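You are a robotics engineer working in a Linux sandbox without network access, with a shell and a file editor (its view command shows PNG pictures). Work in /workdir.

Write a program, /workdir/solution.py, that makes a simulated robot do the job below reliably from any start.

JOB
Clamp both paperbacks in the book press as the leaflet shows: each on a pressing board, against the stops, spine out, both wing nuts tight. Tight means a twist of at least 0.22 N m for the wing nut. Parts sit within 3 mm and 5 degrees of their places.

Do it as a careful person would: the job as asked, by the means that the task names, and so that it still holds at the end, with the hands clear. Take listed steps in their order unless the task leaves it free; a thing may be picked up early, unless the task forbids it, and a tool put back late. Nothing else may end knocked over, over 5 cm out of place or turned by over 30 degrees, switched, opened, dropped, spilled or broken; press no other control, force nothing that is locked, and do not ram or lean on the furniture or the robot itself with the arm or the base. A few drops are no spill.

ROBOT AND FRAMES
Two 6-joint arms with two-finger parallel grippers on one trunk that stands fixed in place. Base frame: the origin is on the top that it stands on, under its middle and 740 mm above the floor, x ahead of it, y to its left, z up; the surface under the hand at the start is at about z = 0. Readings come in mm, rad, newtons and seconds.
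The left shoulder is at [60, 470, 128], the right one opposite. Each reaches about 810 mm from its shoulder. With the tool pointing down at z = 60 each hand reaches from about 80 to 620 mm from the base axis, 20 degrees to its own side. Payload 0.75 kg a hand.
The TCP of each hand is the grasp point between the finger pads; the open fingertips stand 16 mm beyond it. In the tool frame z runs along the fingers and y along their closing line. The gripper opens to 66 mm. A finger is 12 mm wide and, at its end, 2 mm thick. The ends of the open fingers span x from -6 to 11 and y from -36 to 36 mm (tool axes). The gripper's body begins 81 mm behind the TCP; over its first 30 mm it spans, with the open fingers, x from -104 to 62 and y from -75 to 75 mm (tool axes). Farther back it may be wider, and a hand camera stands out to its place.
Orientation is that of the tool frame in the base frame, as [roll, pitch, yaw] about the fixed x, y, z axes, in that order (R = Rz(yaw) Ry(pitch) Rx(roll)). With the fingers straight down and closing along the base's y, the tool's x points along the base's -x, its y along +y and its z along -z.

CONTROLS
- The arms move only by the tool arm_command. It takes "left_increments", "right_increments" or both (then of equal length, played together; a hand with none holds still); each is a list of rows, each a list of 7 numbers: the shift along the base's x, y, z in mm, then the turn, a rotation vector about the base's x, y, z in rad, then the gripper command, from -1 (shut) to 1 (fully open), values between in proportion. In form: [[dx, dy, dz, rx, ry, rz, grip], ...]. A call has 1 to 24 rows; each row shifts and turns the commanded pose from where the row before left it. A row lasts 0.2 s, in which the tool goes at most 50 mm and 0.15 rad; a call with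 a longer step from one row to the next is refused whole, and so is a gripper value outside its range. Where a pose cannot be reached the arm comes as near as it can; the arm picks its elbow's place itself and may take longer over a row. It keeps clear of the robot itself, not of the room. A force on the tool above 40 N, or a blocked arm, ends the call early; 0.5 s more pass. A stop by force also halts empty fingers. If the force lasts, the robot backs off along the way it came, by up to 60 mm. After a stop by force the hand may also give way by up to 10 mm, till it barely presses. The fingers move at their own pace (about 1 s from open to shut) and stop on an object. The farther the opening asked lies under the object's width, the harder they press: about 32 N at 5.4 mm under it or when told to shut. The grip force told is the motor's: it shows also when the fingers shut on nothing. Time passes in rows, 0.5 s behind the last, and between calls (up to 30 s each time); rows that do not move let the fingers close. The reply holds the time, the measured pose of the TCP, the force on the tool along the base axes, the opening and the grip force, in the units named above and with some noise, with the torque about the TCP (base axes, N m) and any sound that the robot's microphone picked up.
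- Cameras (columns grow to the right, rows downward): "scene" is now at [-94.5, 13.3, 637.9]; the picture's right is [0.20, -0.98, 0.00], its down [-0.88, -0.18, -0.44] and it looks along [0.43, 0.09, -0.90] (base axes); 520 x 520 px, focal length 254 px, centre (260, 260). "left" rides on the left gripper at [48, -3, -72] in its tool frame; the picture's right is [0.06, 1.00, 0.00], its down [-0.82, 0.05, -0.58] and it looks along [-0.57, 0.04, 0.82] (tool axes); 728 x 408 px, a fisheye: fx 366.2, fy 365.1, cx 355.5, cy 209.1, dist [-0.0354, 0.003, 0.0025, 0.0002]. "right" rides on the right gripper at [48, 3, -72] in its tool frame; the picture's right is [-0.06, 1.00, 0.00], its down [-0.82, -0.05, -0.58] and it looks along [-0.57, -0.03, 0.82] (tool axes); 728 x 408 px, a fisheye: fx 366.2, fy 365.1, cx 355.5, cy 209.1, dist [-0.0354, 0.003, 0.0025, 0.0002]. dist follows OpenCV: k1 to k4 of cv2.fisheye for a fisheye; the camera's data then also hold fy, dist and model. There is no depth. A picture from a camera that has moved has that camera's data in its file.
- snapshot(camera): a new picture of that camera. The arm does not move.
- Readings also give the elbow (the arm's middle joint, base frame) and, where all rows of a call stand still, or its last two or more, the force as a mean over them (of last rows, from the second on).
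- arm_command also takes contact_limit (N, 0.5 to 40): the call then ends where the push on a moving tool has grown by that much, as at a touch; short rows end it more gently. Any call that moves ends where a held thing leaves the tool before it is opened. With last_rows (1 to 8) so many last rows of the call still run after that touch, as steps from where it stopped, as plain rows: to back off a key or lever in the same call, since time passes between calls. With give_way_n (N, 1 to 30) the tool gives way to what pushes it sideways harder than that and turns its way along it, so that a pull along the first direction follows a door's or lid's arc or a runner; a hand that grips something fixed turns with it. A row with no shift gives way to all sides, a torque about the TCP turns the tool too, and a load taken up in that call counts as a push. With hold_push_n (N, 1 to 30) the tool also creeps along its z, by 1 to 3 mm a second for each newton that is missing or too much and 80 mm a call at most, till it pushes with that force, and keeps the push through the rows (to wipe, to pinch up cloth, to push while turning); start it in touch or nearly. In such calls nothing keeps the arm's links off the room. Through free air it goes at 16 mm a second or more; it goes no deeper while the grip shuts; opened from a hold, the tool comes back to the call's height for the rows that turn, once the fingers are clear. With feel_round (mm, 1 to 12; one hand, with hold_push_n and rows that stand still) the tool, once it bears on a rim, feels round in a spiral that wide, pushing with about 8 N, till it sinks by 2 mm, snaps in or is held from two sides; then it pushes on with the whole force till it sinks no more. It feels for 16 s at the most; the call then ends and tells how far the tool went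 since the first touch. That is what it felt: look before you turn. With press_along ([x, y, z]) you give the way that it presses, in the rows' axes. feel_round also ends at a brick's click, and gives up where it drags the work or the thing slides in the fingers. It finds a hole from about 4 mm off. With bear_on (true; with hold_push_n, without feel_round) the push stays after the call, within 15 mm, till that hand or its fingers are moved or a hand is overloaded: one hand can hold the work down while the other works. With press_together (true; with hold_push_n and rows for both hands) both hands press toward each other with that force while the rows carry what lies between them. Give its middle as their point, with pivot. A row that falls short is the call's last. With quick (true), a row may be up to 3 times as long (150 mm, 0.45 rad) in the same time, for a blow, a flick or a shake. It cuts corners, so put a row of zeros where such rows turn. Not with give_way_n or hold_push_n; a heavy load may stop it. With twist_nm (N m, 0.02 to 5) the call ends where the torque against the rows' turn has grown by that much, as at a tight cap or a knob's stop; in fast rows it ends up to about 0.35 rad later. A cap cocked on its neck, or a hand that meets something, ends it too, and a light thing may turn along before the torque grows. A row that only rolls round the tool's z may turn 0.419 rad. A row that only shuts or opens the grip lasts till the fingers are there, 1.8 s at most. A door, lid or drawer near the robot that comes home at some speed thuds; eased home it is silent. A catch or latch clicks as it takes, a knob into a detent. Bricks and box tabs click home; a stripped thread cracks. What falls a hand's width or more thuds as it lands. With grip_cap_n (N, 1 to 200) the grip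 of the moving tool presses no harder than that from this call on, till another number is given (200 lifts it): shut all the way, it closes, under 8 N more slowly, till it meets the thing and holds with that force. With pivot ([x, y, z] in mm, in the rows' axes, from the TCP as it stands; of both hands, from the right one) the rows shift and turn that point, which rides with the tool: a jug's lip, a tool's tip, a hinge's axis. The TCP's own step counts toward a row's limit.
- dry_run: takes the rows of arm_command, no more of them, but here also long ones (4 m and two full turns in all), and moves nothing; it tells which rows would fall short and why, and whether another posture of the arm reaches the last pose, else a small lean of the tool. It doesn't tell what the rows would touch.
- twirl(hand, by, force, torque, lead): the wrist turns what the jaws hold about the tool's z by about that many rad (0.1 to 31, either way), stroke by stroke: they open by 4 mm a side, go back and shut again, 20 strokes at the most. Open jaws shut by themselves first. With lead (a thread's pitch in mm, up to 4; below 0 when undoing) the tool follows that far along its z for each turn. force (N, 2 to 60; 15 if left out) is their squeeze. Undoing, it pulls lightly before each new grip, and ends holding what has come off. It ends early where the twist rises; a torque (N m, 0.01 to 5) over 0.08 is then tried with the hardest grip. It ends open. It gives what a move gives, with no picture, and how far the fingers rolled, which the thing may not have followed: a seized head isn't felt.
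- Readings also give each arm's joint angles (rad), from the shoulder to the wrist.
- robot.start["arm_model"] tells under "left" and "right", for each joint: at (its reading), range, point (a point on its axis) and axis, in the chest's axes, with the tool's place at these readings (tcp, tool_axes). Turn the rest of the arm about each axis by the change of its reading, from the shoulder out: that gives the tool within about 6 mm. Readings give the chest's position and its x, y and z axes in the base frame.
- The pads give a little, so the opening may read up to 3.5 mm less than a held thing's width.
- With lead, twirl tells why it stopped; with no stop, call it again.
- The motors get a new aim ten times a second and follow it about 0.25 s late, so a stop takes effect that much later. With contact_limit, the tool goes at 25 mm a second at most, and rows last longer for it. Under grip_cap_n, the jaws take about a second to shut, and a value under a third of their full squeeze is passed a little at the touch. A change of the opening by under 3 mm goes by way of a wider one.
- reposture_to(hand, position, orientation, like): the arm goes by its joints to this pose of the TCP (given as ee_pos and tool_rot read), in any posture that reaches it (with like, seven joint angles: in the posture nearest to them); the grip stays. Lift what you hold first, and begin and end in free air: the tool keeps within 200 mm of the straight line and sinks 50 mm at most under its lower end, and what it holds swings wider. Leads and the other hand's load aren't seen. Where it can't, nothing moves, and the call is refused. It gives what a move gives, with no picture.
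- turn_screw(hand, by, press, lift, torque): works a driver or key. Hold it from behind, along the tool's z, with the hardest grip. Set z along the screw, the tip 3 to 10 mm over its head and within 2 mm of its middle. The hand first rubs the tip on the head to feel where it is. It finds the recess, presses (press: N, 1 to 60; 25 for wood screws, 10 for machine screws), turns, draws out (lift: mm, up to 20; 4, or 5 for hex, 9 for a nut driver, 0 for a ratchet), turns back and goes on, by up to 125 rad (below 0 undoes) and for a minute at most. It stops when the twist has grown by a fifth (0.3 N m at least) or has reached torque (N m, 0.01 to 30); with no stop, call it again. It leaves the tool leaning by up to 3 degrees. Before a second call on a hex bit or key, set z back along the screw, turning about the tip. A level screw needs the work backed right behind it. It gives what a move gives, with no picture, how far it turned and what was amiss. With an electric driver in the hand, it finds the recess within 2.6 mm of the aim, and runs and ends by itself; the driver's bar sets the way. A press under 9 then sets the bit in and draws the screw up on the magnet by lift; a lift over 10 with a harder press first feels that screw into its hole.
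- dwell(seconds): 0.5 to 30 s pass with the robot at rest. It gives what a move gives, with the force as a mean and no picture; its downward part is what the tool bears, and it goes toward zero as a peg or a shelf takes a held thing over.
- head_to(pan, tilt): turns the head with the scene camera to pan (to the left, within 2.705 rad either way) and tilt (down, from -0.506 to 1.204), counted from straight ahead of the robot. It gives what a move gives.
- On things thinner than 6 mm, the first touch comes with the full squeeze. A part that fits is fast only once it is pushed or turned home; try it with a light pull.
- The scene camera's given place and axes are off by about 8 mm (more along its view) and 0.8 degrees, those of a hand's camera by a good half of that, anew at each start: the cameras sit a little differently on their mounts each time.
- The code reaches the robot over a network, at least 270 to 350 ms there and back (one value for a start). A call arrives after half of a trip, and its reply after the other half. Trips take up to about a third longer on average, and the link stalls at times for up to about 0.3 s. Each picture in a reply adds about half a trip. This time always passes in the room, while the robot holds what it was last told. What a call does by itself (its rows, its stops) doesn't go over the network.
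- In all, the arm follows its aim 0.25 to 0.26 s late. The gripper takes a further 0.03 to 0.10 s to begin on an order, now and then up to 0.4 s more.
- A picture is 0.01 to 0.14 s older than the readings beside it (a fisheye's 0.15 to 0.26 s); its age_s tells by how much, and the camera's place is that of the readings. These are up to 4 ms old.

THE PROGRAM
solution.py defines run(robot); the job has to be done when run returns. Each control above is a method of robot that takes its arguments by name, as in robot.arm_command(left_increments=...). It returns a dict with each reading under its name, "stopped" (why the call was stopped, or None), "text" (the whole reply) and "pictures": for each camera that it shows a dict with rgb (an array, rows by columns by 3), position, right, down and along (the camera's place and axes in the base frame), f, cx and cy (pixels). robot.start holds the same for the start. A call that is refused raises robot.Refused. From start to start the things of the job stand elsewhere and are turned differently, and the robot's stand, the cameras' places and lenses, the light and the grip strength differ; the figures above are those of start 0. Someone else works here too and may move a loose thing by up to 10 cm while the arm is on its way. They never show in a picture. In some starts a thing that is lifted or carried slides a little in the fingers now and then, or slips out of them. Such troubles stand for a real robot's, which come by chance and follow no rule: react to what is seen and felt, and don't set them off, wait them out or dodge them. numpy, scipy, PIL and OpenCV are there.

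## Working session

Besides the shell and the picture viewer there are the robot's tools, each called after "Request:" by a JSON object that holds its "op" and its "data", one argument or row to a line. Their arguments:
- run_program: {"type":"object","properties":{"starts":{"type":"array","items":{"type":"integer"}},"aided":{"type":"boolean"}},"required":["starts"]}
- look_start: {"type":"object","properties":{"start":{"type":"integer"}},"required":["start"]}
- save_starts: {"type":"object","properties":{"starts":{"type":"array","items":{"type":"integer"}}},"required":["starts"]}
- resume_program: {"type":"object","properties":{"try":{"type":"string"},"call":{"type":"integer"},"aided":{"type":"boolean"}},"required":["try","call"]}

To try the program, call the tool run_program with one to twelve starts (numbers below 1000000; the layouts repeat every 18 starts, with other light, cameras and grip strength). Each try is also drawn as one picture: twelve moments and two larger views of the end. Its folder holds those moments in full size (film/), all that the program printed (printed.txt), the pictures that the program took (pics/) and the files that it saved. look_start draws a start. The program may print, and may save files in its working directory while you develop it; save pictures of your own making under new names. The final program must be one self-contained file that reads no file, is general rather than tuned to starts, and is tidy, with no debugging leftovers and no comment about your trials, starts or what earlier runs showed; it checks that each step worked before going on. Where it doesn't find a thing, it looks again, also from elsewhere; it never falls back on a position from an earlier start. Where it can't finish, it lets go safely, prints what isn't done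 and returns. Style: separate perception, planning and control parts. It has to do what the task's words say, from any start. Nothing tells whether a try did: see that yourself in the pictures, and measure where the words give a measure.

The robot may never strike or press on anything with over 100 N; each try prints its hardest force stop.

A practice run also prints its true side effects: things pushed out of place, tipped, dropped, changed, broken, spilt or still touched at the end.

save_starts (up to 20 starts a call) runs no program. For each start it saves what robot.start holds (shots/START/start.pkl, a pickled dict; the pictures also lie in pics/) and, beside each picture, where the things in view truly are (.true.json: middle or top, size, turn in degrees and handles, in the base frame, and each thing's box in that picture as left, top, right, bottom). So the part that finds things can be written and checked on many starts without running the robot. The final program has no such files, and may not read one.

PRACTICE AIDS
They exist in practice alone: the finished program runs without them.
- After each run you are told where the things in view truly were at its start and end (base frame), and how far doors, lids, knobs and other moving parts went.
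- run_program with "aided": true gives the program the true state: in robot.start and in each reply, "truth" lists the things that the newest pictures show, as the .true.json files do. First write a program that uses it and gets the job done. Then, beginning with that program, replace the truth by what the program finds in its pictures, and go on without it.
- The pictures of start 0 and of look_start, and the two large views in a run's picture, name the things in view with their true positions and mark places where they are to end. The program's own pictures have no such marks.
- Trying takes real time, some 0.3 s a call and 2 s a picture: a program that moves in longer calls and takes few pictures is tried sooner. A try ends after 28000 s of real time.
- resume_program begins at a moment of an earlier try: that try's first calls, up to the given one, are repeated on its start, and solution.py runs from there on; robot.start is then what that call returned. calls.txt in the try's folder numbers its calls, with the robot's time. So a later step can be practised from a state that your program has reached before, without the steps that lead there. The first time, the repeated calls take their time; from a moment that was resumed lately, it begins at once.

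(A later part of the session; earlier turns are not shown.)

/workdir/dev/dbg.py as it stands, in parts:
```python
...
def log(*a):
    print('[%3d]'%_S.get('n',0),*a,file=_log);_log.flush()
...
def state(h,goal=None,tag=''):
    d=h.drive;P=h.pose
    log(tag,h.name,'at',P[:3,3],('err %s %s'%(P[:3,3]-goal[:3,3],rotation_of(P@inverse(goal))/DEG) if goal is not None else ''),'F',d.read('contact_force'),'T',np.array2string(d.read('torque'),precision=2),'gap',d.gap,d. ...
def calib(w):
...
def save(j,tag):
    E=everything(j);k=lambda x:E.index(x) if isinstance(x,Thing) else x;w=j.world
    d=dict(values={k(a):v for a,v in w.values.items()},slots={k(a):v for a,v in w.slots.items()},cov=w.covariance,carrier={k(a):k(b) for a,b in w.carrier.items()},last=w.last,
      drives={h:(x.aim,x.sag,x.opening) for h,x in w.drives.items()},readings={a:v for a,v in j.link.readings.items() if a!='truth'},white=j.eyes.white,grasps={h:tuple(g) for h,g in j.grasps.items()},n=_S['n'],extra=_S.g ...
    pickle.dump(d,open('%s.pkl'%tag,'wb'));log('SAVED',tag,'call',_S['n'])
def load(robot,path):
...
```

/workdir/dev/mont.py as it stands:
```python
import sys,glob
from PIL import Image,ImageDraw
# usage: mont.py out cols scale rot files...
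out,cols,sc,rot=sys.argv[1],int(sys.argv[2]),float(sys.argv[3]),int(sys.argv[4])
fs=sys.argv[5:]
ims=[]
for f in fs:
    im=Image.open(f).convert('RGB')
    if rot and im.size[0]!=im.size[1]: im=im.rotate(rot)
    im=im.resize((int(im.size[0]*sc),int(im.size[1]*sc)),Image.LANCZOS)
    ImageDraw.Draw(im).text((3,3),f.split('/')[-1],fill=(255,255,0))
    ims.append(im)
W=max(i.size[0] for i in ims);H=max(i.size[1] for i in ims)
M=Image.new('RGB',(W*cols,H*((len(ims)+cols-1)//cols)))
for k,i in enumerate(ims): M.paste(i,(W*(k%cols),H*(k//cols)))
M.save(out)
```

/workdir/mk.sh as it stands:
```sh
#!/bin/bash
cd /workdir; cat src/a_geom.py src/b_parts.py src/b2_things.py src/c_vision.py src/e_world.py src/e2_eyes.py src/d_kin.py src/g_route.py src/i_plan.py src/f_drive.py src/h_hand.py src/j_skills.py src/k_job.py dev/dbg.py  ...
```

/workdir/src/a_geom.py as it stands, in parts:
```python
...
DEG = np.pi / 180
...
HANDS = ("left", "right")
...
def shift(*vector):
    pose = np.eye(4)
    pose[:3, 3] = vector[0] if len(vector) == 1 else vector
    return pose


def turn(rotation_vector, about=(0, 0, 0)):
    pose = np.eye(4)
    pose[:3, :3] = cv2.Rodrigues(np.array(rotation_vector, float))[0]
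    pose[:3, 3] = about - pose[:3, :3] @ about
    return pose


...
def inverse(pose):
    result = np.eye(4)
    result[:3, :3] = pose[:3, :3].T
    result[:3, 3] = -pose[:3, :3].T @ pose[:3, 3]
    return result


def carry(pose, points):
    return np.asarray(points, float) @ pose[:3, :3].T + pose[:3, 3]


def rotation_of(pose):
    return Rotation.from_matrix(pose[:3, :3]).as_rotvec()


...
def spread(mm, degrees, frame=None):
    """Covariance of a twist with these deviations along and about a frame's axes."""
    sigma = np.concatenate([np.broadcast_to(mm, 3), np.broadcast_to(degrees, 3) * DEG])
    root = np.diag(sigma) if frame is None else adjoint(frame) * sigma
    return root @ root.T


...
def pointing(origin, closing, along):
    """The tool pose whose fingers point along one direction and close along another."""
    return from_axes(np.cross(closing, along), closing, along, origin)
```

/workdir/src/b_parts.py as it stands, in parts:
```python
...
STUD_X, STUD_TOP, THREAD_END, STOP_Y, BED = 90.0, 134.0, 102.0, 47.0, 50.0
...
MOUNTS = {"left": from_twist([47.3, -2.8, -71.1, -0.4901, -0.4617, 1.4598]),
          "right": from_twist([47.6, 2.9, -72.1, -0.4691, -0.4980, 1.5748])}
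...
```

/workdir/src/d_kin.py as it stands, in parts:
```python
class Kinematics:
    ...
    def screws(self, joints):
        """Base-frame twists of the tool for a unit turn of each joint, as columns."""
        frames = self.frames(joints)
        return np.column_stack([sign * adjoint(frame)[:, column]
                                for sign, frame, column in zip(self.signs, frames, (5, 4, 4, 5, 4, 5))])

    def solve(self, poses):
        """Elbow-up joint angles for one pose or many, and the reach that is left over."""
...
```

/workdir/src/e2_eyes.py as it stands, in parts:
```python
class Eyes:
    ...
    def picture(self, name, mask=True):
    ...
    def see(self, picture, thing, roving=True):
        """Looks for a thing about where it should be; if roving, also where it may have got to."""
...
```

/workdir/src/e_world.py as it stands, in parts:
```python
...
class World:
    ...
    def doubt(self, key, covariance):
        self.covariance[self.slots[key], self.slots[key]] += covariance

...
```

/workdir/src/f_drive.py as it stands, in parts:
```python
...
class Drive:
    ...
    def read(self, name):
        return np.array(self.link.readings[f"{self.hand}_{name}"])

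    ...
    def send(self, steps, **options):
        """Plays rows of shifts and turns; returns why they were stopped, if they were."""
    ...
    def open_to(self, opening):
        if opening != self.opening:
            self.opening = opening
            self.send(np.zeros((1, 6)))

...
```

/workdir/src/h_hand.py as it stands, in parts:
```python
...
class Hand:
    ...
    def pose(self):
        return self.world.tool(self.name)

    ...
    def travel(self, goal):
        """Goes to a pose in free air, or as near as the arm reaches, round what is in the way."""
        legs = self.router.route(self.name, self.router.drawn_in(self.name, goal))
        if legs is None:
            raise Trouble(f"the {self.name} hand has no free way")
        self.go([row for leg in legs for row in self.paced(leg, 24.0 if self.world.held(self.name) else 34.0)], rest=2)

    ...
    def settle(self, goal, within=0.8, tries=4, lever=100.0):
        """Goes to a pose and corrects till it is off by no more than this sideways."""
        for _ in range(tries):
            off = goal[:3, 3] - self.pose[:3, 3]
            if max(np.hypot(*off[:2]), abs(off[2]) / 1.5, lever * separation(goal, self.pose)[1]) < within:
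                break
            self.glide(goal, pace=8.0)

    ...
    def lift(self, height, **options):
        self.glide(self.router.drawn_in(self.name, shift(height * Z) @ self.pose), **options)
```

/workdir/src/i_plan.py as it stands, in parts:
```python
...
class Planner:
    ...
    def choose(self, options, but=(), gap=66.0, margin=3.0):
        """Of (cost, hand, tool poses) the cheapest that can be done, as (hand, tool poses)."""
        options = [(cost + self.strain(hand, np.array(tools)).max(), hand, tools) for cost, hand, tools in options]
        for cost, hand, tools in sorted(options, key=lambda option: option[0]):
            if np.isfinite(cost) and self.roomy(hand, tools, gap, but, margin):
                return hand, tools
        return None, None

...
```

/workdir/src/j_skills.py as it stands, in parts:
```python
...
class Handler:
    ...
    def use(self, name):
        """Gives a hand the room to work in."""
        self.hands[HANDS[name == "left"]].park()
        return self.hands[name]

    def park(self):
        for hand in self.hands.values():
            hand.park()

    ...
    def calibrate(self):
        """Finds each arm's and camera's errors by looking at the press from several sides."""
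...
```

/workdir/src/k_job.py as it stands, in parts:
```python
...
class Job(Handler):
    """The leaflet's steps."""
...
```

Request:
{"op": "run_program", "data": {
  "starts": [2,3,7,10]
}}

```text
start 2: the program ran to its end; ended at 501 s after 240 calls; force stops 0; side effects: none; picture: runs/012_start2/film.png
truly, at the start (base frame, mm): press base middle [314.0, 143.0, 67.0], turned 16.0 degrees; pressing board middle [314.0, 445.0, 27.0], turned -90.0 degrees; green paperback middle [408.0, -69.0, 61.0], turned -90.0 degrees; pressing board middle [432.0, 445.0, 27.0], turned -90.0 degrees; pink paperback middle [409.0, -124.0, 61.0], turned -90.0 degrees; press platen middle [176.0, -183.0, 26.0], turned 97.0 degrees; wing nut middle [393.0, -184.0, 20.0], turned 78.0 degrees; wing nut middle [488.0, -191.0, 20.0], turned -136.0 degrees; press parts holder middle [354.0, -154.0, 15.0], turned -89.0 degrees; book press leaflet middle [619.0, 101.0, 133.0], turned -91.0 degrees
truly, at the end (base frame, mm): press base middle [314.0, 143.0, 67.0], turned 16.0 degrees; pressing board middle [315.0, 144.0, 83.0], turned -164.0 degrees; green paperback middle [317.0, 138.0, 69.0], turned -75.0 degrees; pressing board middle [315.0, 144.0, 55.0], turned -164.0 degrees; pink paperback middle [317.0, 138.0, 96.0], turned -74.0 degrees; press platen middle [176.0, -183.0, 26.0], turned 97.0 degrees; wing nut middle [393.0, -184.0, 20.0], turned 78.0 degrees; wing nut middle [488.0, -191.0, 20.0], turned -136.0 degrees; press parts holder middle [355.0, -154.0, 15.0], turned -89.0 degrees; book press leaflet middle [619.0, 101.0, 133.0], turned -91.0 degrees; board rest middle [373.0, 445.0, 11.0], turned -90.0 degrees
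:
  File "solution.py", line 1758, in run
    j.lay_book(j.books[i],level);j.push_book(j.books[i],level);level+=2*j.books[i].shape.bounds[1,2];save(j,'book%d'%i)
                                 ~~~~~~~~~~~^^^^^^^^^^^^^^^^^^
  File "solution.py", line 1668, in push_book
    raise Trouble(f"the {book.name} doesn't come to the stops")
<run_path>.Trouble: the pink paperback doesn't come to the stops

start 3: the program ran to its end; ended at 104 s after 37 calls; force stops 0; side effects: none; picture: runs/012_start3/film.png
truly, at the start (base frame, mm): press base middle [295.0, 63.0, 67.0], turned -177.0 degrees; pressing board middle [296.0, 401.0, 27.0], turned -102.0 degrees; green paperback middle [400.0, -92.0, 61.0], turned -93.0 degrees; pressing board middle [411.0, 377.0, 27.0], turned -102.0 degrees; pink paperback middle [397.0, -147.0, 61.0], turned -93.0 degrees; press platen middle [253.0, -170.0, 43.0], turned -93.0 degrees; wing nut middle [339.0, -272.0, 20.0], turned 91.0 degrees; wing nut middle [571.0, -229.0, 12.0], turned -12.0 degrees; press parts holder middle [341.0, -174.0, 15.0], turned -93.0 degrees; book press leaflet middle [612.0, 102.0, 133.0], turned -91.0 degrees; board rest middle [354.0, 389.0, 11.0], turned -102.0 degrees; chalk packet middle [680.0, -335.0, 70.0], turned -93.0 degrees; eraser packet middle [680.0, -335.0, 42.0], turned -88.0 degrees; book pocket packet middle [660.0, -455.0, 85.0], turned -88.0 degrees; staple packet middle [680.0, -335.0, 14.0], turned -91.0 degrees; carbon paper packet middle [660.0, -455.0, 51.0], turned -91.0 degrees
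truly, at the end (base frame, mm): press base middle [295.0, 63.0, 67.0], turned -177.0 degrees; pressing board middle [296.0, 401.0, 27.0], turned -102.0 degrees; green paperback middle [400.0, -92.0, 61.0], turned -93.0 degrees; pressing board middle [411.0, 377.0, 27.0], turned -102.0 degrees; pink paperback middle [397.0, -147.0, 61.0], turned -93.0 degrees; press platen middle [253.0, -170.0, 43.0], turned -93.0 degrees; wing nut middle [339.0, -272.0, 20.0], turned 91.0 degrees; board rest middle [354.0, 389.0, 11.0], turned -102.0 degrees; drawing pin packet middle [680.0, 575.0, 70.0], turned -91.0 degrees; paper clip packet middle [680.0, 575.0, 42.0], turned -86.0 degrees; rubber band packet middle [680.0, 575.0, 14.0], turned -93.0 degrees; price tag packet middle [660.0, 695.0, 85.0], turned -86.0 degrees; index card packet middle [660.0, 695.0, 51.0], turned -93.0 degrees; envelope packet middle [660.0, 695.0, 17.0], turned -88.0 degrees; book pocket packet middle [660.0, -455.0, 85.0], turned -88.0 degrees
^^^^^^^^
  File "solution.py", line 1368, in glide
    self.go(self.paced(path, pace), **options)
    ~~~~~~~^^^^^^^^^^^^^^^^^^^^^^^^^^^^^^^^^^^
  File "solution.py", line 1349, in go
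    raise Trouble(f"the {self.name} hand was stopped: {stopped}")
<run_path>.Trouble: the left hand was stopped: stopped in row 9 (left hand): the held thing left the tool; the commanded pose is now the measured one

start 7: the program ran to its end; ended at 122 s after 43 calls; force stops 0; side effects: press board is still touched; picture: runs/012_start7/film.png
truly, at the start (base frame, mm): press base middle [238.0, 77.0, 67.0], turned -21.0 degrees; pressing board middle [277.0, 488.0, 27.0], turned -127.0 degrees; green paperback middle [410.0, -85.0, 61.0], turned -90.0 degrees; pressing board middle [371.0, 416.0, 27.0], turned -127.0 degrees; pink paperback middle [410.0, -140.0, 61.0], turned -90.0 degrees; press platen middle [267.0, -170.0, 43.0], turned -90.0 degrees; wing nut middle [373.0, -268.0, 20.0], turned 86.0 degrees; wing nut middle [418.0, -261.0, 20.0], turned -51.0 degrees; press parts holder middle [355.0, -170.0, 15.0], turned -90.0 degrees; book press leaflet middle [600.0, 180.0, 133.0], turned -89.0 degrees; board rest middle [324.0, 452.0, 11.0], turned -127.0 degrees
truly, at the end (base frame, mm): press base middle [238.0, 77.0, 67.0], turned -21.0 degrees; pressing board middle [279.0, 488.0, 27.0], turned -120.0 degrees; green paperback middle [410.0, -85.0, 61.0], turned -90.0 degrees; pressing board middle [371.0, 416.0, 27.0], turned -127.0 degrees; pink paperback middle [410.0, -140.0, 61.0], turned -90.0 degrees; press platen middle [267.0, -170.0, 43.0], turned -90.0 degrees; wing nut middle [373.0, -268.0, 20.0], turned 86.0 degrees; wing nut middle [418.0, -261.0, 20.0], turned -51.0 degrees; board rest middle [324.0, 452.0, 11.0], turned -127.0 degrees; book press leaflet middle [600.0, 180.0, 133.0], turned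 -89.0 degrees
~~~~~~~~~^^^^^^^^^^^^^^^^^^^^^^^^
  File "solution.py", line 1519, in take
    require(abs(hand.drive.gap - grasp.width + 1) < 3.5, f"the fingers missed the {thing.name}")
    ~~~~~~~^^^^^^^^^^^^^^^^^^^^^^^^^^^^^^^^^^^^^^^^^^^^^^^^^^^^^^^^^^^^^^^^^^^^^^^^^^^^^^^^^^^^^
  File "solution.py", line 1395, in require
    raise Trouble(complaint)
<run_path>.Trouble: the fingers missed the pressing board

start 10: the program ran to its end; ended at 573 s after 253 calls; force stops 0; side effects: press platen is still touched; picture: runs/012_start10/film.png
truly, at the start (base frame, mm): press base middle [249.0, 82.0, 67.0], turned 0.0 degrees; pressing board middle [240.0, 328.0, 27.0], turned -98.0 degrees; green paperback middle [410.0, -85.0, 61.0], turned -90.0 degrees; pressing board middle [356.0, 312.0, 27.0], turned -98.0 degrees; pink paperback middle [410.0, -140.0, 61.0], turned -90.0 degrees; press platen middle [267.0, -170.0, 43.0], turned -90.0 degrees; wing nut middle [344.0, -260.0, 20.0], turned -113.0 degrees; wing nut middle [484.0, -271.0, 20.0], turned 144.0 degrees; press parts holder middle [355.0, -170.0, 15.0], turned -90.0 degrees; book press leaflet middle [580.0, 232.0, 133.0], turned -83.0 degrees; board rest middle [298.0, 320.0, 11.0], turned -98.0 degrees; chalk packet middle [680.0, -335.0, 70.0], turned -93.0 degrees; eraser packet middle [680.0, -335.0, 42.0], turned -88.0 degrees; book pocket packet middle [660.0, -455.0, 85.0], turned -88.0 degrees; staple packet middle [680.0, -335.0, 14.0], turned -91.0 degrees; carbon paper packet middle [660.0, -455.0, 51.0], turned -91.0 degrees
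truly, at the end (base frame, mm): press base middle [249.0, 82.0, 67.0], turned 0.0 degrees; pressing board middle [250.0, 82.0, 84.0], turned -180.0 degrees; green paperback middle [241.0, 77.0, 69.0], turned -36.0 degrees; pressing board middle [250.0, 82.0, 55.0], turned -180.0 degrees; pink paperback middle [242.0, 77.0, 97.0], turned -32.0 degrees; press platen middle [242.0, 85.0, 197.0], turned -2.0 degrees; wing nut middle [344.0, -260.0, 20.0], turned -113.0 degrees; wing nut middle [484.0, -271.0, 20.0], turned 144.0 degrees; board rest middle [298.0, 320.0, 11.0], turned -98.0 degrees; press parts holder middle [355.0, -170.0, 15.0], turned -90.0 degrees; book press leaflet middle [580.0, 232.0, 133.0], turned -83.0 degrees
te(j.platen,level);save(j,'platen');calib(j.world)
    ~~~~~~~~~~~^^^^^^^^^^^^^^^^
  File "solution.py", line 1583, in fit_plate
    require(self.check_hold(hand, self.press), "the press is out of sight")
    ~~~~~~~^^^^^^^^^^^^^^^^^^^^^^^^^^^^^^^^^^^^^^^^^^^^^^^^^^^^^^^^^^^^^^^^
  File "solution.py", line 1395, in require
    raise Trouble(complaint)
<run_path>.Trouble: the press is out of sight
```

```bash
cd /workdir; for s in 3 7; do grep -v "^ \|^<" runs/012_start$s/log.txt | cut -c1-220; echo; done;  grep -v "^ \|^<" runs/012_start10/log.txt | awk -F']' '{n=substr($1,2)+0; if(n>68&&n<135)print}' | cut -c1-230
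```

```text
[  8]  see left press OK (462 0.89 0.81) chi 1 d [ 6.  18.7 -4.   1.  -1.7  0. ] at [296.9  67.6  66.5] yaw -176.1 up [ 0.   0.  57.3] 
[ 11]  see left press OK (504 0.80 0.66) chi 0 d [ 0.4  0.2  0.4 -0.1  0.  -0.2] at [296.9  66.8  66.5] yaw -176.2 up [-0.   0.  57.3] 
[ 14]  see left press OK (346 0.82 0.56) chi 0 d [ 0.4  0.5  0.3  0.3 -0.1  0. ] at [296.9  67.   66.5] yaw -176.2 up [-0.   0.  57.3] 
[ 18]  see right press OK (395 0.64 0.44) (387 0.81 0.46) chi 7 d [-7.8 -9.7  3.3 -1.3  3.2 -2.8] at [290.   64.4  66.5] yaw -177.3 up [-0.  -0.  57.3] 
[ 21]  see right press OK (258 0.89 0.76) chi 1 d [-0.1 -0.7  0.7 -0.4  0.4 -0.1] at [289.2  63.7  66.5] yaw -177.4 up [-0.  -0.  57.3] 
[ 24]  see right press OK (377 0.82 0.56) chi 3 d [ 0.2 -1.2 -0.7  0.1  0.5  0.1] at [289.1  63.8  66.5] yaw -177.5 up [-0.  -0.  57.3] 
[ 24] left off [ 1.  -0.2  0.3 -1.8  0.6 -0.2] sd [0.3 0.4 0.6 0.2 0.4 0.4] mount [-1.  -6.9  2.2 -0.2  0.2  0.1] slack [-0.  0.  0. -0. -0.  0.]
[ 24] right off [-1.2 -0.4  0.   2.3  3.1 -2.2] sd [0.3 0.5 0.8 0.3 0.5 0.5] mount [ 2.2 -3.5 -3.5  0.1  0.4  0.1] slack [ 0.8 -0.5 -0.4 -0.2 -0.   0.1]
[ 24] scene [-0.4 -1.4 -3.8 -0.3  0.1 -0. ]
[ 24] SAVED cal call 24
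[ 24] PLAN pressing board places 0 0.0s ('left', 'grasp', [0], 'final', array([ 289.1,   63.8,   50. ,    0.1,    0. , -177.5]))
[ 28]  see left pressing board OK (209 0.98 0.71) chi 6 d [20.5  2.1  7.7 -1.8 -0.7 -1.5] at [291.1 401.6  27.4] yaw -102.2 up [-0.1 -0.1 57.3] 
[ 30]  see left pressing board OK (184 0.98 0.71) chi 1 d [ 0.1  0.8  0.4 -0.1  0.1  0. ] at [291.5 401.4  27.5] yaw -102.2 up [-0.1 -0.1 57.3] 
[ 32]  see left pressing board OK (126 0.97 0.65) chi 0 d [ 0.1  0.2 -0.  -0.   0.   0. ] at [291.5 401.4  27.5] yaw -102.2 up [-0.1 -0.1 57.3] 
[ 37] STOPPED arm_command stopped in row 9 (left hand): the held thing left the tool; the commanded pose is now the measured one
[ 37] Traceback (most recent call last):


[  8]  see left press OK (501 0.81 0.85) chi 3 d [-5.1 -2.  -3.   0.9 -1.9 -3.6] at [230.4  67.1  66.5] yaw -24.3 up [-0.   0.  57.3] 
[ 11]  see left press FAIL (393 0.33 0.47) (382 0.34 0.49) chi 13 d [-4.3 -2.4 -4.3  1.6  0.1 -0.3] at [230.4  67.1  66.5] yaw -24.3 up [-0.   0.  57.3] 
[ 14]  see left pressing board OK (203 0.98 0.72) chi 5 d [-2.3 12.8 11.1  0.5  0.5 -2.5] at [370.7 406.9  30.1] yaw 52.2 up [-0.3  1.  57.3] 
[ 17]  see left pressing board OK (231 0.83 0.47) chi 7 d [ 5.1 -0.6  4.9 -0.7 -1.1 -0. ] at [368.5 412.2  32.2] yaw 52.4 up [-0.5  0.3 57.3] 
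[ 20]  see right press OK (362 0.90 0.88) chi 5 d [23.3  3.4 -3.5 -0.8 -3.5 -1.6] at [234.1  78.   66.5] yaw -21.1 up [-0.1  0.  57.3] 
[ 23]  see right press OK (285 0.87 0.73) chi 2 d [-2.9 -1.   2.5 -0.3  0.3  0.3] at [235.5  79.1  66.5] yaw -20.8 up [-0.1  0.  57.3] 
[ 26]  see right press OK (369 0.91 0.88) chi 2 d [-0.4  0.6 -0.4 -0.3  0.2  0.4] at [236.1  79.6  66.5] yaw -20.6 up [-0.1  0.  57.3] 
[ 26] left off [-0.8 -1.   0.1  1.5  1.4  3.8] sd [0.4 0.4 0.6 0.3 0.5 0.5] mount [ 3.   2.8  2.5  0.2 -0.   0.5] slack [ 0.  0.  0.  0. -0.  0.]
[ 26] right off [-0.4 -0.8  0.6  3.1 -0.9 -2.2] sd [0.3 0.5 0.7 0.3 0.5 0.5] mount [ 2.  -0.8 -5.9 -0.5 -0.1  0.4] slack [ 0.6  0.5 -0.1  0.1 -0.1  0.2]
[ 26] scene [-0.9  3.3 -7.5 -0.3 -1.  -0.5]
[ 26] SAVED cal call 26
[ 26] PLAN pressing board places 0 0.0s ('left', 'grasp', [0], 'final', array([236.1,  79.6,  50. ,   0. ,  -0.1, -20.6]))
[ 30]  see left pressing board FAIL (207 0.96 0.76) chi 1 d [ 0.1  1.4 -0.9  0.1  0.2  0. ] at [367.2 415.5  31.8] yaw 53.0 up [-0.5  0.2 57.3] 
[ 33]  see scene press OK (554 0.96 0.77) chi 2 d [ 3.4 -3.1  1.8 -0.1 -0.2 -0. ] at [238.4  78.3  66.5] yaw -20.9 up [-0.1  0.  57.3] 
[ 33]  see scene pressing board OK (254 0.95 0.85) chi 0 d [-3.1  0.5  3.4  0.1  0.3 -0.1] at [373.  421.6  24.9] yaw 52.8 up [-1.  -0.  57.3] 
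[ 33]  see scene green paperback OK (165 0.93 0.44) chi 0 d [ 0.5 -0.5 -0.1 -0.   0.  -0.1] at [414.8 -85.6  57.6] yaw -179.7 up [  0.3 -57.3   0.4] 
[ 33]  see scene pink paperback OK (162 0.90 0.50) chi 0 d [ 5.4 -5.9 -1.6  0.1  0.2 -0.3] at [ 409.  -139.3   59.9] yaw -179.9 up [  0.  -57.3  -1. ] 
[ 33]  see scene platen OK (314 0.96 0.92) chi 0 d [-0.2 -0.4  0.8  0.1 -0.   0. ] at [ 269.6 -171.2   38.5] yaw -91.1 up [-1.4  1.9 57.2] 
[ 33]  see scene wing nut OK (152 0.91 0.50) chi 0 d [ 1.9  2.9 -3.9  1.2  0.2 -1.4] at [ 375.1 -269.4   15.5] yaw -86.8 up [-1.3 -1.2 57.3] 
[ 33]  see scene wing nut OK (153 0.84 0.45) chi 0 d [-1.5 -0.5 -1.7 -0.  -0.6 -0.5] at [ 420.4 -260.7   13.5] yaw 134.9 up [ 0.9 -2.3 57.2] 
[ 33] PLAN pressing board places 0 0.0s ('left', 'grasp', [0], 'final', array([238.3,  78.4,  50. ,  -0. ,  -0.1, -20.9]))
[ 35]  see left pressing board OK (207 0.97 0.75) chi 2 d [ 0.4 -0.5 -4.  -1.   0.1  0. ] at [273.9 487.4  31.3] yaw 52.7 up [-0.4  0.3 57.3] 
[ 37]  see left pressing board OK (189 0.99 0.83) chi 1 d [ 0.5  0.8 -1.   0.  -0.   0.2] at [273.9 487.9  30.9] yaw 52.8 up [-0.4  0.2 57.3] 
[ 39]  see left pressing board OK (137 0.97 0.78) chi 1 d [ 0.2  0.6 -0.2  0.1  0.   0.1] at [273.9 488.1  31. ] yaw 52.8 up [-0.4  0.2 57.3] 
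[ 43] Traceback (most recent call last):


[ 70]  see left pressing board OK (101 0.90 0.71) chi 0 d [ 0.   0.1 -0.1  0.   0.   0. ] at [248.7  80.8  78.1] yaw 0.1 up [ 0.1  0.8 57.3] held [ -2.4  -0.3 -16.   -0.1  10.6  -0.1]
[ 70]  see left press OK (130 0.95 0.61) chi 8 d [-0.5 -0.6  1.  -0.1  0.5 -0.1] at [249.4  81.   66.5] yaw 0.3 up [ 0.1  0.1 57.3] 
[ 70] lower 71 left at [158.7  81.   86.6] err [-0.3  0.4  1.3] [-0.6 -0.3 -0. ] F [-0.9 -1.   6.7] T [0.39 0.18 0.11] gap 39.7 21.6
[ 70] holes [72.2 73.1] [-0.2  0.2 72.6 -0.6 -0.3 -0. ]
[ 72]  see left pressing board OK (97 0.89 0.66) chi 1 d [ 0.   0.1  0.1  0.  -0.   0.1] at [248.4  80.9  56.2] yaw 0.2 up [ 0.2  1.  57.3] held [ -2.4  -0.3 -16.   -0.1  10.6  -0.1]
[ 72]  see left press OK (166 0.90 0.60) chi 2 d [-0.8 -0.2  0.   0.1  0.1 -0.1] at [249.2  81.   66.5] yaw 0.3 up [ 0.2  0.  57.3] 
[ 72] lower 49 left at [158.5  80.7  66.2] err [-0.2  0.2  2.7] [-1. -0.  0.] F [-1.4 -0.7  9.4] T [0.54 0.35 0.17] gap 39.7 21.3
[ 72] holes [51.7 51.7] [-0.2 -0.  51.7 -1.  -0.   0. ]
[ 75]  see left pressing board OK (173 0.99 0.57) chi 1 d [ 1.  -0.1  0.9  0.1  0.1  0.3] at [249.7  80.9  54.8] yaw 0.5 up [ 0.4 -0.  57.3] 
[ 75]  see left press OK (295 0.94 0.77) chi 0 d [-0.  -0.1 -0.2 -0.  -0.   0. ] at [249.2  81.   66.5] yaw 0.3 up [ 0.2  0.1 57.3] 
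[ 75] seated [ 0.5  0.1 50.5  0.1  0.2  0.2]
[ 75] SAVED board0 call 75
[ 75] PLAN green paperback places 0 0.0s ('right', 'grasp', [3], 'final', array([249.3,  72.1,  98.6, -37.1,   0.1,   0.3]))
[ 80]  see right green paperback OK (46 1.00 0.75) chi 3 d [ 5.5 -5.4 -4.9  0.1 -0.2  0. ] at [411.2 -86.7  62.5] yaw -179.6 up [  0.4 -57.3   0.8] 
[ 82]  see right green paperback OK (48 0.98 0.56) chi 0 d [-0.5 -0.3 -0.5  0.1  0.1  0.1] at [411.5 -86.7  62.7] yaw -179.7 up [  0.3 -57.3   0.8] 
[ 84]  see right green paperback OK (48 0.94 0.57) chi 0 d [ 0.2  0.3 -0.1  0.   0.1  0. ] at [411.5 -86.6  62.6] yaw -179.7 up [  0.3 -57.3   0.8] 
[ 90]  see right green paperback OK (39 0.87 0.50) chi 0 d [-0.4 -0.  -0.3 -0.2 -0.  -0.2] at [411.9 -85.6 100.1] yaw -179.7 up [  0.3 -57.3   1.1] held [ 0.9  1.6  0.2  0.4 -0.3 -0.6]
[ 93]  see right green paperback OK (39 0.87 0.56) chi 1 d [ 0.  -0.2 -0.1 -0.2  0.1  0.3] at [256.8   9.2 170. ] yaw -1.8 up [ 0.3 34.8 45.5] held [ 1.   1.5  0.2  0.3 -0.2 -0.4]
[ 93]  see right press OK (51 0.94 0.68) chi 5 d [ 2.2  2.  -1.6  0.6 -0.  -0. ] at [250.8  81.9  66.4] yaw 0.4 up [ 0.1 -0.  57.3] 
[ 94]  see scene green paperback OK (142 0.65 0.47) chi 28 d [11.2 -1.7  0.8 -0.   1.4  1.5] at [258.5   9.9 172.3] yaw -1.5 up [ 0.6 35.  45.4] held [ 1.3  1.5  0.2  0.3 -0.2 -0.2]
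[ 94]  see scene press OK (442 0.84 0.60) chi 22 d [-9.  -0.1  4.9 -0.4  0.1 -0.3] at [249.1  82.1  66.5] yaw 0.0 up [ 0.2  0.  57.3] 
[ 97]  see right green paperback OK (40 0.88 0.58) chi 3 d [-0.1  0.2 -0.  -0.2  0.2 -0.1] at [246.6  54.9 131.4] yaw 0.2 up [ 0.1 34.3 45.9] held [ 1.6  1.6  0.1  0.  -0.1 -0.1]
[ 97]  see right press OK (69 0.71 0.98) (56 0.91 0.98) chi 22 d [-7.6  1.5 -0.7  0.4  0.2  0.1] at [248.9  82.   66.4] yaw 0.0 up [ 0.3 -0.  57.3] 
[102]  see right green paperback OK (40 0.82 0.61) chi 2 d [ 0.3  0.  -0.1 -0.1  0.2  0.1] at [250.6  73.1 103.7] yaw -0.6 up [ 0.9 34.6 45.6] held [ 1.7  1.6  0.   0.  -0.  -0. ]
[102]  see right press OK (31 1.00 0.88) chi 0 d [ 0.4  0.1  0.   0.1 -0.1 -0.1] at [248.9  82.   66.4] yaw 0.0 up [ 0.3 -0.  57.3] 
[107] stood right at [247.6  31.6 133.2] err [0.  1.7 2.2] [ 0.4 -0.4  0.5] F [-2.3 -3.1  5.4] T [0.2  0.18 0.25] gap 19.6 22.6
[107] book [-0.2  0.   3.1  0.4 -0.6  0.2]
[110] lowered right at [248.9  26.7  87.4] err [1.5 2.3 1.9] [ 0.6 -1.1  0.4] F [ 0.7 -0.1  4.9] T [-0.07 -0.05  0.12] gap 65.9 0.1
[113]  see right green paperback OK (89 0.99 0.56) chi 8 d [-1.3  9.6  3.8  0.7  0.3  0.6] at [247.8  64.4  69.8] yaw 0.5 up [ 0.5 -0.3 57.3] 
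[113]  see right press FAIL (146 0.68 0.54) chi 41 d [ 9.7  0.8  0.7 -0.1  0.1 -0.4] at [248.9  81.9  66.4] yaw 0.0 up [ 0.3 -0.1 57.3] 
[113] laid [ -1.1 -12.    0.9   0.3   0.2   0.5]
[115]  see right green paperback OK (107 0.98 0.75) chi 6 d [-4.7 -0.3  0.2 -0.2 -0.2  0.1] at [245.4  63.9  69.9] yaw 0.4 up [ 0.3 -0.2 57.3] 
[115]  see right press OK (228 0.73 0.60) (227 0.73 0.60) chi 25 d [ 5.2  0.2  1.  -0.5 -0.1 -0.8] at [249.1  81.   66.5] yaw -0.0 up [ 0.2  0.1 57.3] 
[115] before push [ -8.3 -12.5   0.    0.3   0.2   1.1]
[118] pushed right at [250.5  12.7  77.9] err [ 1.4 -3.9 -3. ] [-0.7  0.2 -0.4] F [ -7.9 -18.1  -0.9] T [ 0.29 -0.07 -0.05] gap 65.9 0.0
[120]  see right green paperback OK (97 0.99 0.72) chi 2 d [ 1.7 -1.   0.7  0.3  0.3 -0.4] at [242.2  74.7  69. ] yaw -0.3 up [ 0.3  0.  57.3] 
[120]  see right press OK (221 0.67 0.77) (221 0.67 0.78) chi 7 d [ 0.4  0.4  0.5 -0.6 -0.1 -0.1] at [249.1  81.1  66.5] yaw -0.0 up [ 0.2  0.1 57.3] 
[120] after push [-7.5 -1.2 -0.3  0.3  0.1 -0.3]
[122]  see right green paperback OK (116 0.98 0.74) chi 2 d [-0.2  1.   0.5  0.3  0.  -0.1] at [241.6  74.4  68.8] yaw -0.3 up [ 0.3 -0.2 57.3] 
[122]  see right press OK (237 0.77 0.81) chi 3 d [ 0.   0.3  0.2 -0.4  0.   0. ] at [249.1  81.   66.5] yaw -0.0 up [ 0.2  0.1 57.3] 
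[122] before push [-7.5 -1.2 -0.4  0.4  0.1 -0.3]
[125] pushed right at [249.3  13.   79.2] err [ 0.2 -5.1 -1.9] [-0.7  0.4  0.1] F [ -7.2 -21.6  -1.7] T [ 0.31 -0.07 -0.03] gap 65.9 0.1
[127]  see right green paperback OK (98 0.98 0.75) chi 2 d [ 1.5 -0.6 -0.1  0.3  0.2  0. ] at [242.7  74.8  69. ] yaw 0.0 up [ 0.2  0.1 57.3] 
[127]  see right press OK (227 0.70 0.77) (227 0.72 0.77) chi 9 d [ 0.7  0.1  0.6 -0.6 -0.1 -0.2] at [249.1  81.   66.6] yaw -0.0 up [ 0.2  0.2 57.3] 
[127] after push [-7.2 -0.8 -0.2  0.2  0.1  0.2]
[127] SAVED book0 call 127
[127] PLAN pressing board places 0 0.0s ('left', 'grasp', [0], 'final', array([249.1,  81.1,  79.1,  -0.2,   0.2,  -0. ]))
[130]  see left pressing board OK (190 0.99 0.85) chi 5 d [-4.9  4.3 12.3  2.7  1.6 -1. ] at [237.7 326.6  25.6] yaw 82.2 up [ 0.   0.3 57.3] 
[132]  see left pressing board OK (186 0.98 0.84) chi 1 d [-0.3  0.6  0.4  0.2 -0.  -0.1] at [237.6 326.3  25.9] yaw 82.2 up [ 0.2  0.3 57.3] 
[134]  see left pressing board OK (136 0.99 0.81) chi 1 d [ 0.4 -0.   0.1  0.1 -0.2 -0.1] at [237.6 326.4  25.9] yaw 82.1 up [ 0.2  0.2 57.3] 
```

```bash
cd /workdir; tail -n 9 runs/012_start3/calls.txt; tail -n 6 runs/012_start7/calls.txt; python - <<'E'
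import pickle,numpy as np
np.set_printoptions(suppress=True,precision=2,linewidth=200)
def rd(p):
    f=open(p,'rb');o=[]
    while True:
        try:o.append(pickle.load(f))
        except EOFError:return o
for s in(3,7):
    for d in rd(f'runs/012_start{s}/drive.pkl')[-6:]: print(s,d['n'],d['tool'][:3,3],(d['q']-d['goal'])*1000,d['F'],d['T'])
E
ls runs/012_start3/film runs/012_start7/film; python dev/mont.py /tmp/m.png 2 1 0 runs/012_start3/ov_0032_left.jpg runs/012_start7/ov_0039_left.jpg
```

```text
29 91.1 s arm_command
30 91.5 s snapshot
31 93.9 s arm_command
32 94.3 s snapshot
33 97.0 s arm_command
34 98.3 s arm_command
35 99.7 s arm_command
36 101.7 s arm_command
37 104.3 s arm_command
38 115.1 s arm_command
39 115.4 s snapshot
40 117.4 s arm_command
41 118.8 s arm_command
42 119.9 s arm_command
43 121.9 s arm_command
3 29 [310.84 488.99  84.58] [-11.57 -13.86   8.58   3.59   0.82 -15.68] [1.5 0.5 6.1] [ 0.05  0.39 -0.07]
3 31 [313.95 486.    62.68] [ 0.93  0.49 -0.87  4.52  3.92 -6.08] [1.2 0.7 7.4] [-0.05  0.37 -0.02]
3 33 [313.25 487.11  39.37] [ 0.81 -7.82  4.48 -0.03  0.94  6.74] [1.1 1.6 6. ] [-0.09  0.36  0.05]
3 34 [313.19 487.88  37.09] [-1.76  1.3   4.18 -0.3  -2.76 -6.67] [-8.7 -1.6  1.5] [ 0.02  0.39 -0.02]
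3 35 [315.15 488.04  38.7 ] [-1.69  1.32 -2.86 -0.34  1.29  1.43] [-0.7  1.2 -9.5] [ 0.1  -0.4  -0.11]
3 37 [316.26 485.2   76.52] [ 11.    10.09   2.94  -6.15 -11.02  18.25] [-3.8  0.8  4. ] [-0.01  0.36 -0.06]
7 34 [224.13 417.   155.54] [ 23.06 -32.29   6.8  -23.11  -3.6   19.47] [ 8.6 -0.8  7.2] [ 0.21  0.29 -0.04]
7 36 [218.6  418.44  82.53] [  7.65 -13.36  10.24  -5.4   13.06   6.02] [-0.1 -1.8  8.2] [0.18 0.32 0.  ]
7 38 [222.44 417.92  60.53] [-1.8   3.06  1.27  2.86  2.22 -0.45] [ 1.1 -1.2  9. ] [ 0.16  0.3  -0.04]
7 40 [222.85 417.96  47.38] [ -0.59 -36.75 -15.9    0.95  47.31   2.34] [ 0.4 -1.9  7.7] [0.04 0.35 0.02]
7 41 [222.68 418.01  47.14] [ -1.04 -36.66 -14.62   1.22  45.99   1.97] [ 1.  -0.5  7.1] [0.02 0.33 0.04]
7 42 [222.68 418.01  47.14] [ -1.04 -36.66 -14.62   1.22  45.98   1.96] [0.4 0.9 6.7] [0.12 0.32 0.03]
runs/012_start3/film:
00_0s.png
01_7s.png
02_12s.png
03_24s.png
04_31s.png
05_51s.png
06_58s.png
07_73s.png
08_82s.png
09_88s.png
10_100s.png
11_104s.png

runs/012_start7/film:
00_0s.png
01_12s.png
02_12s.png
03_32s.png
04_52s.png
05_66s.png
06_73s.png
07_90s.png
08_101s.png
09_109s.png
10_115s.png
11_122s.png
```

View /tmp/m.png

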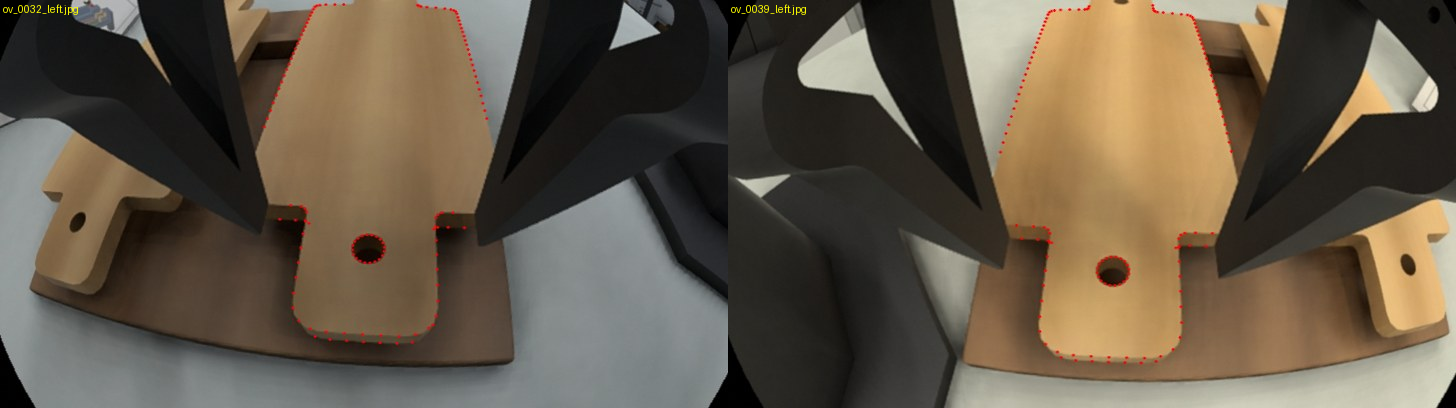

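```bash
cd /workdir; grep "board.*held" runs/012_start10/log.txt | sed 's/ see left.*held//' | cut -c1-60 | paste - - - | head -20; grep "platen" runs/012_start10/log.txt | cut -c1-230; cat > dev/rd.py <<'E'
import pickle,numpy as np
np.set_printoptions(suppress=True,precision=2,linewidth=200)
def rd(p):
    f=open(p,'rb');o=[]
    while True:
        try:o.append(pickle.load(f))
        except EOFError:return o
E
python - <<'E'
exec(open('dev/rd.py').read())
for s in(2,10):
  D=rd(f'runs/012_start{s}/drive.pkl')
  for h in('left','right'):
    L=[d for d in D if d['hand']==h]
    tau=np.array([d['screws'].T@np.r_[d['F'],d['T']*1000+np.cross(d['tool'][:3,3],d['F'])]/1000 for d in L]);lag=np.array([d['aim']-d['q'] for d in L])
    o=''
    for j in range(6):
        A=np.c_[-lag[:,j],np.ones(len(L))];c=np.linalg.lstsq(A,tau[:,j],rcond=None)[0];o+=' | K %.0f c %.2f res %.2f rng %.2f lag %.0f'%(*c,np.std(tau[:,j]-A@c),np.abs(tau[:,j]).max(),np.abs(lag[:,j]).max()*1000)
    print(s,h,len(L),o)
d=rd('runs/012_start7/drive.pkl')[-1];print(d['q'],d['aim'])
import pickle;print(np.array(pickle.load(open('shots/0/start.pkl','rb'))['arm_model']['left']['range']))
E
```

```text
[ 39]  [-0.9 -0.9  0.8  0.7  0.2 -0.5]	[ 42]  [ -2.3  -0.4 -16.   -0.   10.5  -0.3]	[ 47]  [ -2.4  -0.4 -16.   -0.   10.6  -0.2]
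[ 52]  [ -2.4  -0.4 -16.   -0.   10.6  -0.2]	[ 58]  [ -2.5  -0.4 -16.1  -0.   10.6  -0.2]	[ 60]  [ -2.5  -0.4 -16.   -0.   10.6  -0.2]
[ 62]  [ -2.5  -0.4 -16.   -0.   10.6  -0.2]	[ 64]  [ -2.4  -0.3 -16.   -0.   10.6  -0.2]	[ 66]  [ -2.4  -0.3 -16.   -0.1  10.6  -0.2]
[ 68]  [ -2.4  -0.3 -16.   -0.1  10.6  -0.2]	[ 70]  [ -2.4  -0.3 -16.   -0.1  10.6  -0.1]	[ 72]  [ -2.4  -0.3 -16.   -0.1  10.6  -0.1]
[140]  [-0.4 -1.1  0.1 -0.9  0.3 -0.6]	[143]  [-0.4 -1.2  0.1 -0.8  0.3 -0.7]	[145]  [-0.4 -1.2  0.  -0.7  0.4 -0.7]
[147]  [-0.4 -1.2  0.  -0.6  0.4 -0.7]	[153]  [-0.5 -1.2 -0.1 -0.6  0.4 -0.7]	[155]  [-0.5 -1.2 -0.1 -0.6  0.4 -0.7]
[157]  [-0.4 -1.2 -0.2 -0.6  0.4 -0.7]	[159]  [-0.4 -1.1 -0.3 -0.6  0.4 -0.7]	[161]  [-0.4 -1.1 -0.3 -0.6  0.4 -0.7]
[163]  [-0.4 -1.1 -0.3 -0.6  0.4 -0.7]	[165]  [-0.4 -1.1 -0.4 -0.6  0.5 -0.7]	[167]  [-0.4 -1.1 -0.4 -0.7  0.5 -0.7]
[169]  [-0.4 -1.1 -0.4 -0.7  0.5 -0.7]	[171]  [-0.4 -1.1 -0.5 -0.7  0.5 -0.7]	[173]  [-0.4 -1.1 -0.5 -0.7  0.5 -0.7]
[175]  [-0.4 -1.  -0.6 -0.7  0.5 -0.6]	[177]  [-0.4 -1.1 -0.6 -0.7  0.6 -0.7]	[179]  [-0.4 -0.7 -2.5 -0.6  1.5 -0.5]
[181]  [-0.5 -0.8 -2.5 -0.5  1.7 -0.5]	[183]  [-0.5 -0.8 -2.6 -0.3  1.8 -0.5]	[185]  [-0.5 -0.9 -2.6 -0.3  1.8 -0.5]
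[187]  [-0.6 -0.9 -2.7 -0.3  1.9 -0.5]		
[232] PLAN platen places 0 0.2s None
[235]  see scene platen FAIL (14 1.00 0.00) (159 0.23 0.00) chi 0 d [ 0.2  0.1 -1.5  0.1 -0.  -0.1] at [259.8 105.3  26.6] yaw -179.5 up [ 0.1  2.  57.3] 
[235] PLAN platen places 138 0.1s ('left', 'grasp', [13], 'final', array([248.8,  80.7, 105.1,  -0.2,   0.2,  -0. ]))
[239]  see left platen OK (130 0.96 0.96) chi 4 d [-1.7 -3.   6.9 -1.7  0.4  0.1] at [ 265.2 -171.4   43.1] yaw -90.1 up [-0.8 -0.  57.3] 
[241]  see left platen OK (131 0.95 0.95) chi 1 d [ 0.   0.1  1.   0.3  0.1 -0. ] at [ 265.1 -171.5   43.4] yaw -90.1 up [-0.9 -0.1 57.3] 
[244]  see left platen OK (114 0.86 0.91) chi 2 d [ 0.8  0.5  0.4  0.1  0.2 -0. ] at [ 265.2 -171.8   43.4] yaw -90.0 up [-1.  -0.1 57.3] 
[249]  see left platen OK (51 0.96 0.86) chi 1 d [ 0.   0.3 -0.4 -2.1 -0.8 -0.1] at [ 262.2 -167.3   63.6] yaw -90.6 up [ 1.5 -1.2 57.3] held [ 1.2 -0.4  0.3 -1.9 -1.  -0. ]
[253]  see left platen OK (50 0.82 0.93) chi 0 d [ 0.  0.  0. -0.  0. -0.] at [241.8  83.4 197.3] yaw -1.6 up [ 3.5  1.  57.2] held [ 1.2 -0.4  0.3 -1.9 -1.  -0. ]
    j.fit_plate(j.platen,level);save(j,'platen');calib(j.world)
2 left 66  | K 7 c 0.05 res 0.35 rng 1.09 lag 29 | K 42 c 0.35 res 1.00 rng 3.34 lag 32 | K 71 c -1.02 res 2.11 rng 4.80 lag 35 | K 7 c 0.19 res 0.16 rng 0.47 lag 28 | K -13 c -0.13 res 1.45 rng 3.55 lag 49 | K -1 c 0.02 res 0.04 rng 0.13 lag 30
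2 right 69  | K -35 c -0.10 res 1.45 rng 3.08 lag 21 | K 23 c 0.63 res 2.06 rng 4.91 lag 77 | K 32 c 1.00 res 4.11 rng 7.42 lag 103 | K 7 c -0.29 res 0.57 rng 1.37 lag 23 | K 4 c 0.38 res 3.12 rng 5.77 lag 83 | K 3 c 0.00 res 0.05 rng 0.20 lag 27
10 left 78  | K 6 c 0.09 res 0.51 rng 1.56 lag 30 | K 69 c 0.71 res 1.54 rng 7.67 lag 66 | K 18 c 0.06 res 3.31 rng 7.70 lag 55 | K 8 c 0.20 res 0.21 rng 1.04 lag 40 | K 36 c -0.46 res 1.96 rng 5.97 lag 59 | K -0 c 0.01 res 0.04 rng 0.14 lag 47
10 right 63  | K 14 c 0.01 res 0.68 rng 1.89 lag 15 | K 43 c -0.08 res 2.06 rng 4.77 lag 61 | K 69 c 0.81 res 3.82 rng 8.04 lag 51 | K 4 c -0.07 res 0.32 rng 0.79 lag 36 | K 1 c 0.31 res 2.52 rng 5.92 lag 57 | K 1 c -0.01 res 0.07 rng 0.18 lag 35
[ 0.33 -0.45  2.65 -0.02  0.92  1.17] [ 0.32 -0.28  2.7  -0.01  0.73  1.16]
[[-3.05  3.05]
 [-1.82  1.22]
 [ 0.    0.  ]
 [ 0.03  3.11]
 [-3.05  3.05]
 [-1.83  2.2 ]
 [-3.05  3.05]]
```

```bash
cd /workdir; cat > dev/x8.py <<'E'
def dump(name,**k):
    with open(name+'.pkl','ab') as o: pickle.dump(k,o)
def run(robot):
    j=_S['job']=Job(robot);w=j.world
    j.calibrate();save(j,'cal');rng=np.random.default_rng(1)
    h=j.use('left');d=h.drive;h.travel(pointing((330,470,150),Y,-Z))
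    for z in(37,):
      for yaw in(0,45,90,135,170,-90):
        o=''
        for r in(210,190,170,150,130):
            T=turn(yaw*DEG*Z)@pointing(0*Z,Y,-Z);T[:3,3]=(60+r,470,z);P=d.arm.tool(d.aim)
            t=robot.dry_run(left_increments=[[*map(float,T[:3,3]-P[:3,3]),*map(float,rotation_of(T@inverse(P))),1.0]])['text'];log(z,yaw,r,t[:260].replace('\n',' '))
    # stiffness on the press bed
    d.open_to(0)
    for lean,head in((0,0),(35,0),(35,90)):
        P=w.pose(j.press);T=turn(head*DEG*Z)@turn(-lean*DEG*X)@pointing(0*Z,X,-Z)
        T=shift(carry(P,(0,-10,BED))-carry(T,(2,0,16)))@T
        h.travel(shift(60*Z)@T);h.settle(shift(6*Z)@T)
        for k in list(range(12))+[-1]*5:
            d.send([[0,0,-1.5 if k>=0 else 3,0,0,0]]+[np.zeros(6)]*3);A=shift(0,0,-1.5 if k>=0 else 3)@d.arm.tool(d.aim);d.aim=d.arm.solve(A)[0]
            dump('stiff',lean=lean,head=head,q=d.joints,aim=d.aim,F=d.read('contact_force'),T=d.read('torque'),tool=d.arm.tool(d.joints),screws=d.arm.screws(d.joints))
            if d.read('contact_force')[2]>30: break
        h.lift(70)
    for name in HANDS:
        h=j.use(name);d=h.drive;d.open_to(66.0);n=0
        for _ in range(3000):
            tool=turn(rng.uniform(-np.pi,np.pi)*Z)@turn(rng.uniform(-30,40)*DEG*Y)@turn(rng.uniform(-60,60)*DEG*X)@pointing(0*Z,Y,-Z)
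            tool=shift(carry(w.pose(j.press),50*Z)-carry(tool@MOUNTS[name],rng.uniform(230,330)*Z))@tool
            if j.planner.choose([(0,name,[tool])],margin=25)[0] is None: continue
            try: h.travel(tool)
            except Trouble: continue
            for key in((name,'slack'),): w.doubt(key,spread(3,1))
            p=j.eyes.picture(name);f=j.eyes.see(p,j.press,roving=False) or _S['fits'][0]
            dump('views',hand=name,k=p.k,q=d.joints,aim=d.aim,pose=f.pose,information=f.information,gradient=f.gradient,share=f.share,count=f.count,press=w.pose(j.press),mount=w.values[name,'mount'],offsets=w.values[name,'offsets'])
            n+=1
            if n>=45:break
    j.park()
E
./mk.sh dev/x8.py
```

```text
(no output)
```

Request:
{"op": "run_program", "data": {
  "starts": [10]
}}

```text
start 10: the program ran to its end; ended at 818 s after 328 calls; force stops 0; side effects: none; picture: runs/013_start10/film.png
truly, at the start (base frame, mm): press base middle [249.0, 82.0, 67.0], turned 0.0 degrees; pressing board middle [240.0, 328.0, 27.0], turned -98.0 degrees; green paperback middle [410.0, -85.0, 61.0], turned -90.0 degrees; pressing board middle [356.0, 312.0, 27.0], turned -98.0 degrees; pink paperback middle [410.0, -140.0, 61.0], turned -90.0 degrees; press platen middle [267.0, -170.0, 43.0], turned -90.0 degrees; wing nut middle [344.0, -260.0, 20.0], turned -113.0 degrees; wing nut middle [484.0, -271.0, 20.0], turned 144.0 degrees; press parts holder middle [355.0, -170.0, 15.0], turned -90.0 degrees; book press leaflet middle [580.0, 232.0, 133.0], turned -83.0 degrees; board rest middle [298.0, 320.0, 11.0], turned -98.0 degrees; chalk packet middle [680.0, -335.0, 70.0], turned -93.0 degrees; eraser packet middle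 [680.0, -335.0, 42.0], turned -88.0 degrees; book pocket packet middle [660.0, -455.0, 85.0], turned -88.0 degrees; staple packet middle [680.0, -335.0, 14.0], turned -91.0 degrees; carbon paper packet middle [660.0, -455.0, 51.0], turned -91.0 degrees
truly, at the end (base frame, mm): press base middle [248.0, 84.0, 67.0], turned -1.0 degrees; pressing board middle [240.0, 328.0, 27.0], turned -98.0 degrees; green paperback middle [410.0, -85.0, 61.0], turned -90.0 degrees; pressing board middle [356.0, 312.0, 27.0], turned -98.0 degrees; pink paperback middle [410.0, -140.0, 61.0], turned -90.0 degrees; press platen middle [267.0, -170.0, 43.0], turned -90.0 degrees; wing nut middle [344.0, -260.0, 20.0], turned -113.0 degrees; board rest middle [298.0, 320.0, 11.0], turned -98.0 degrees
```

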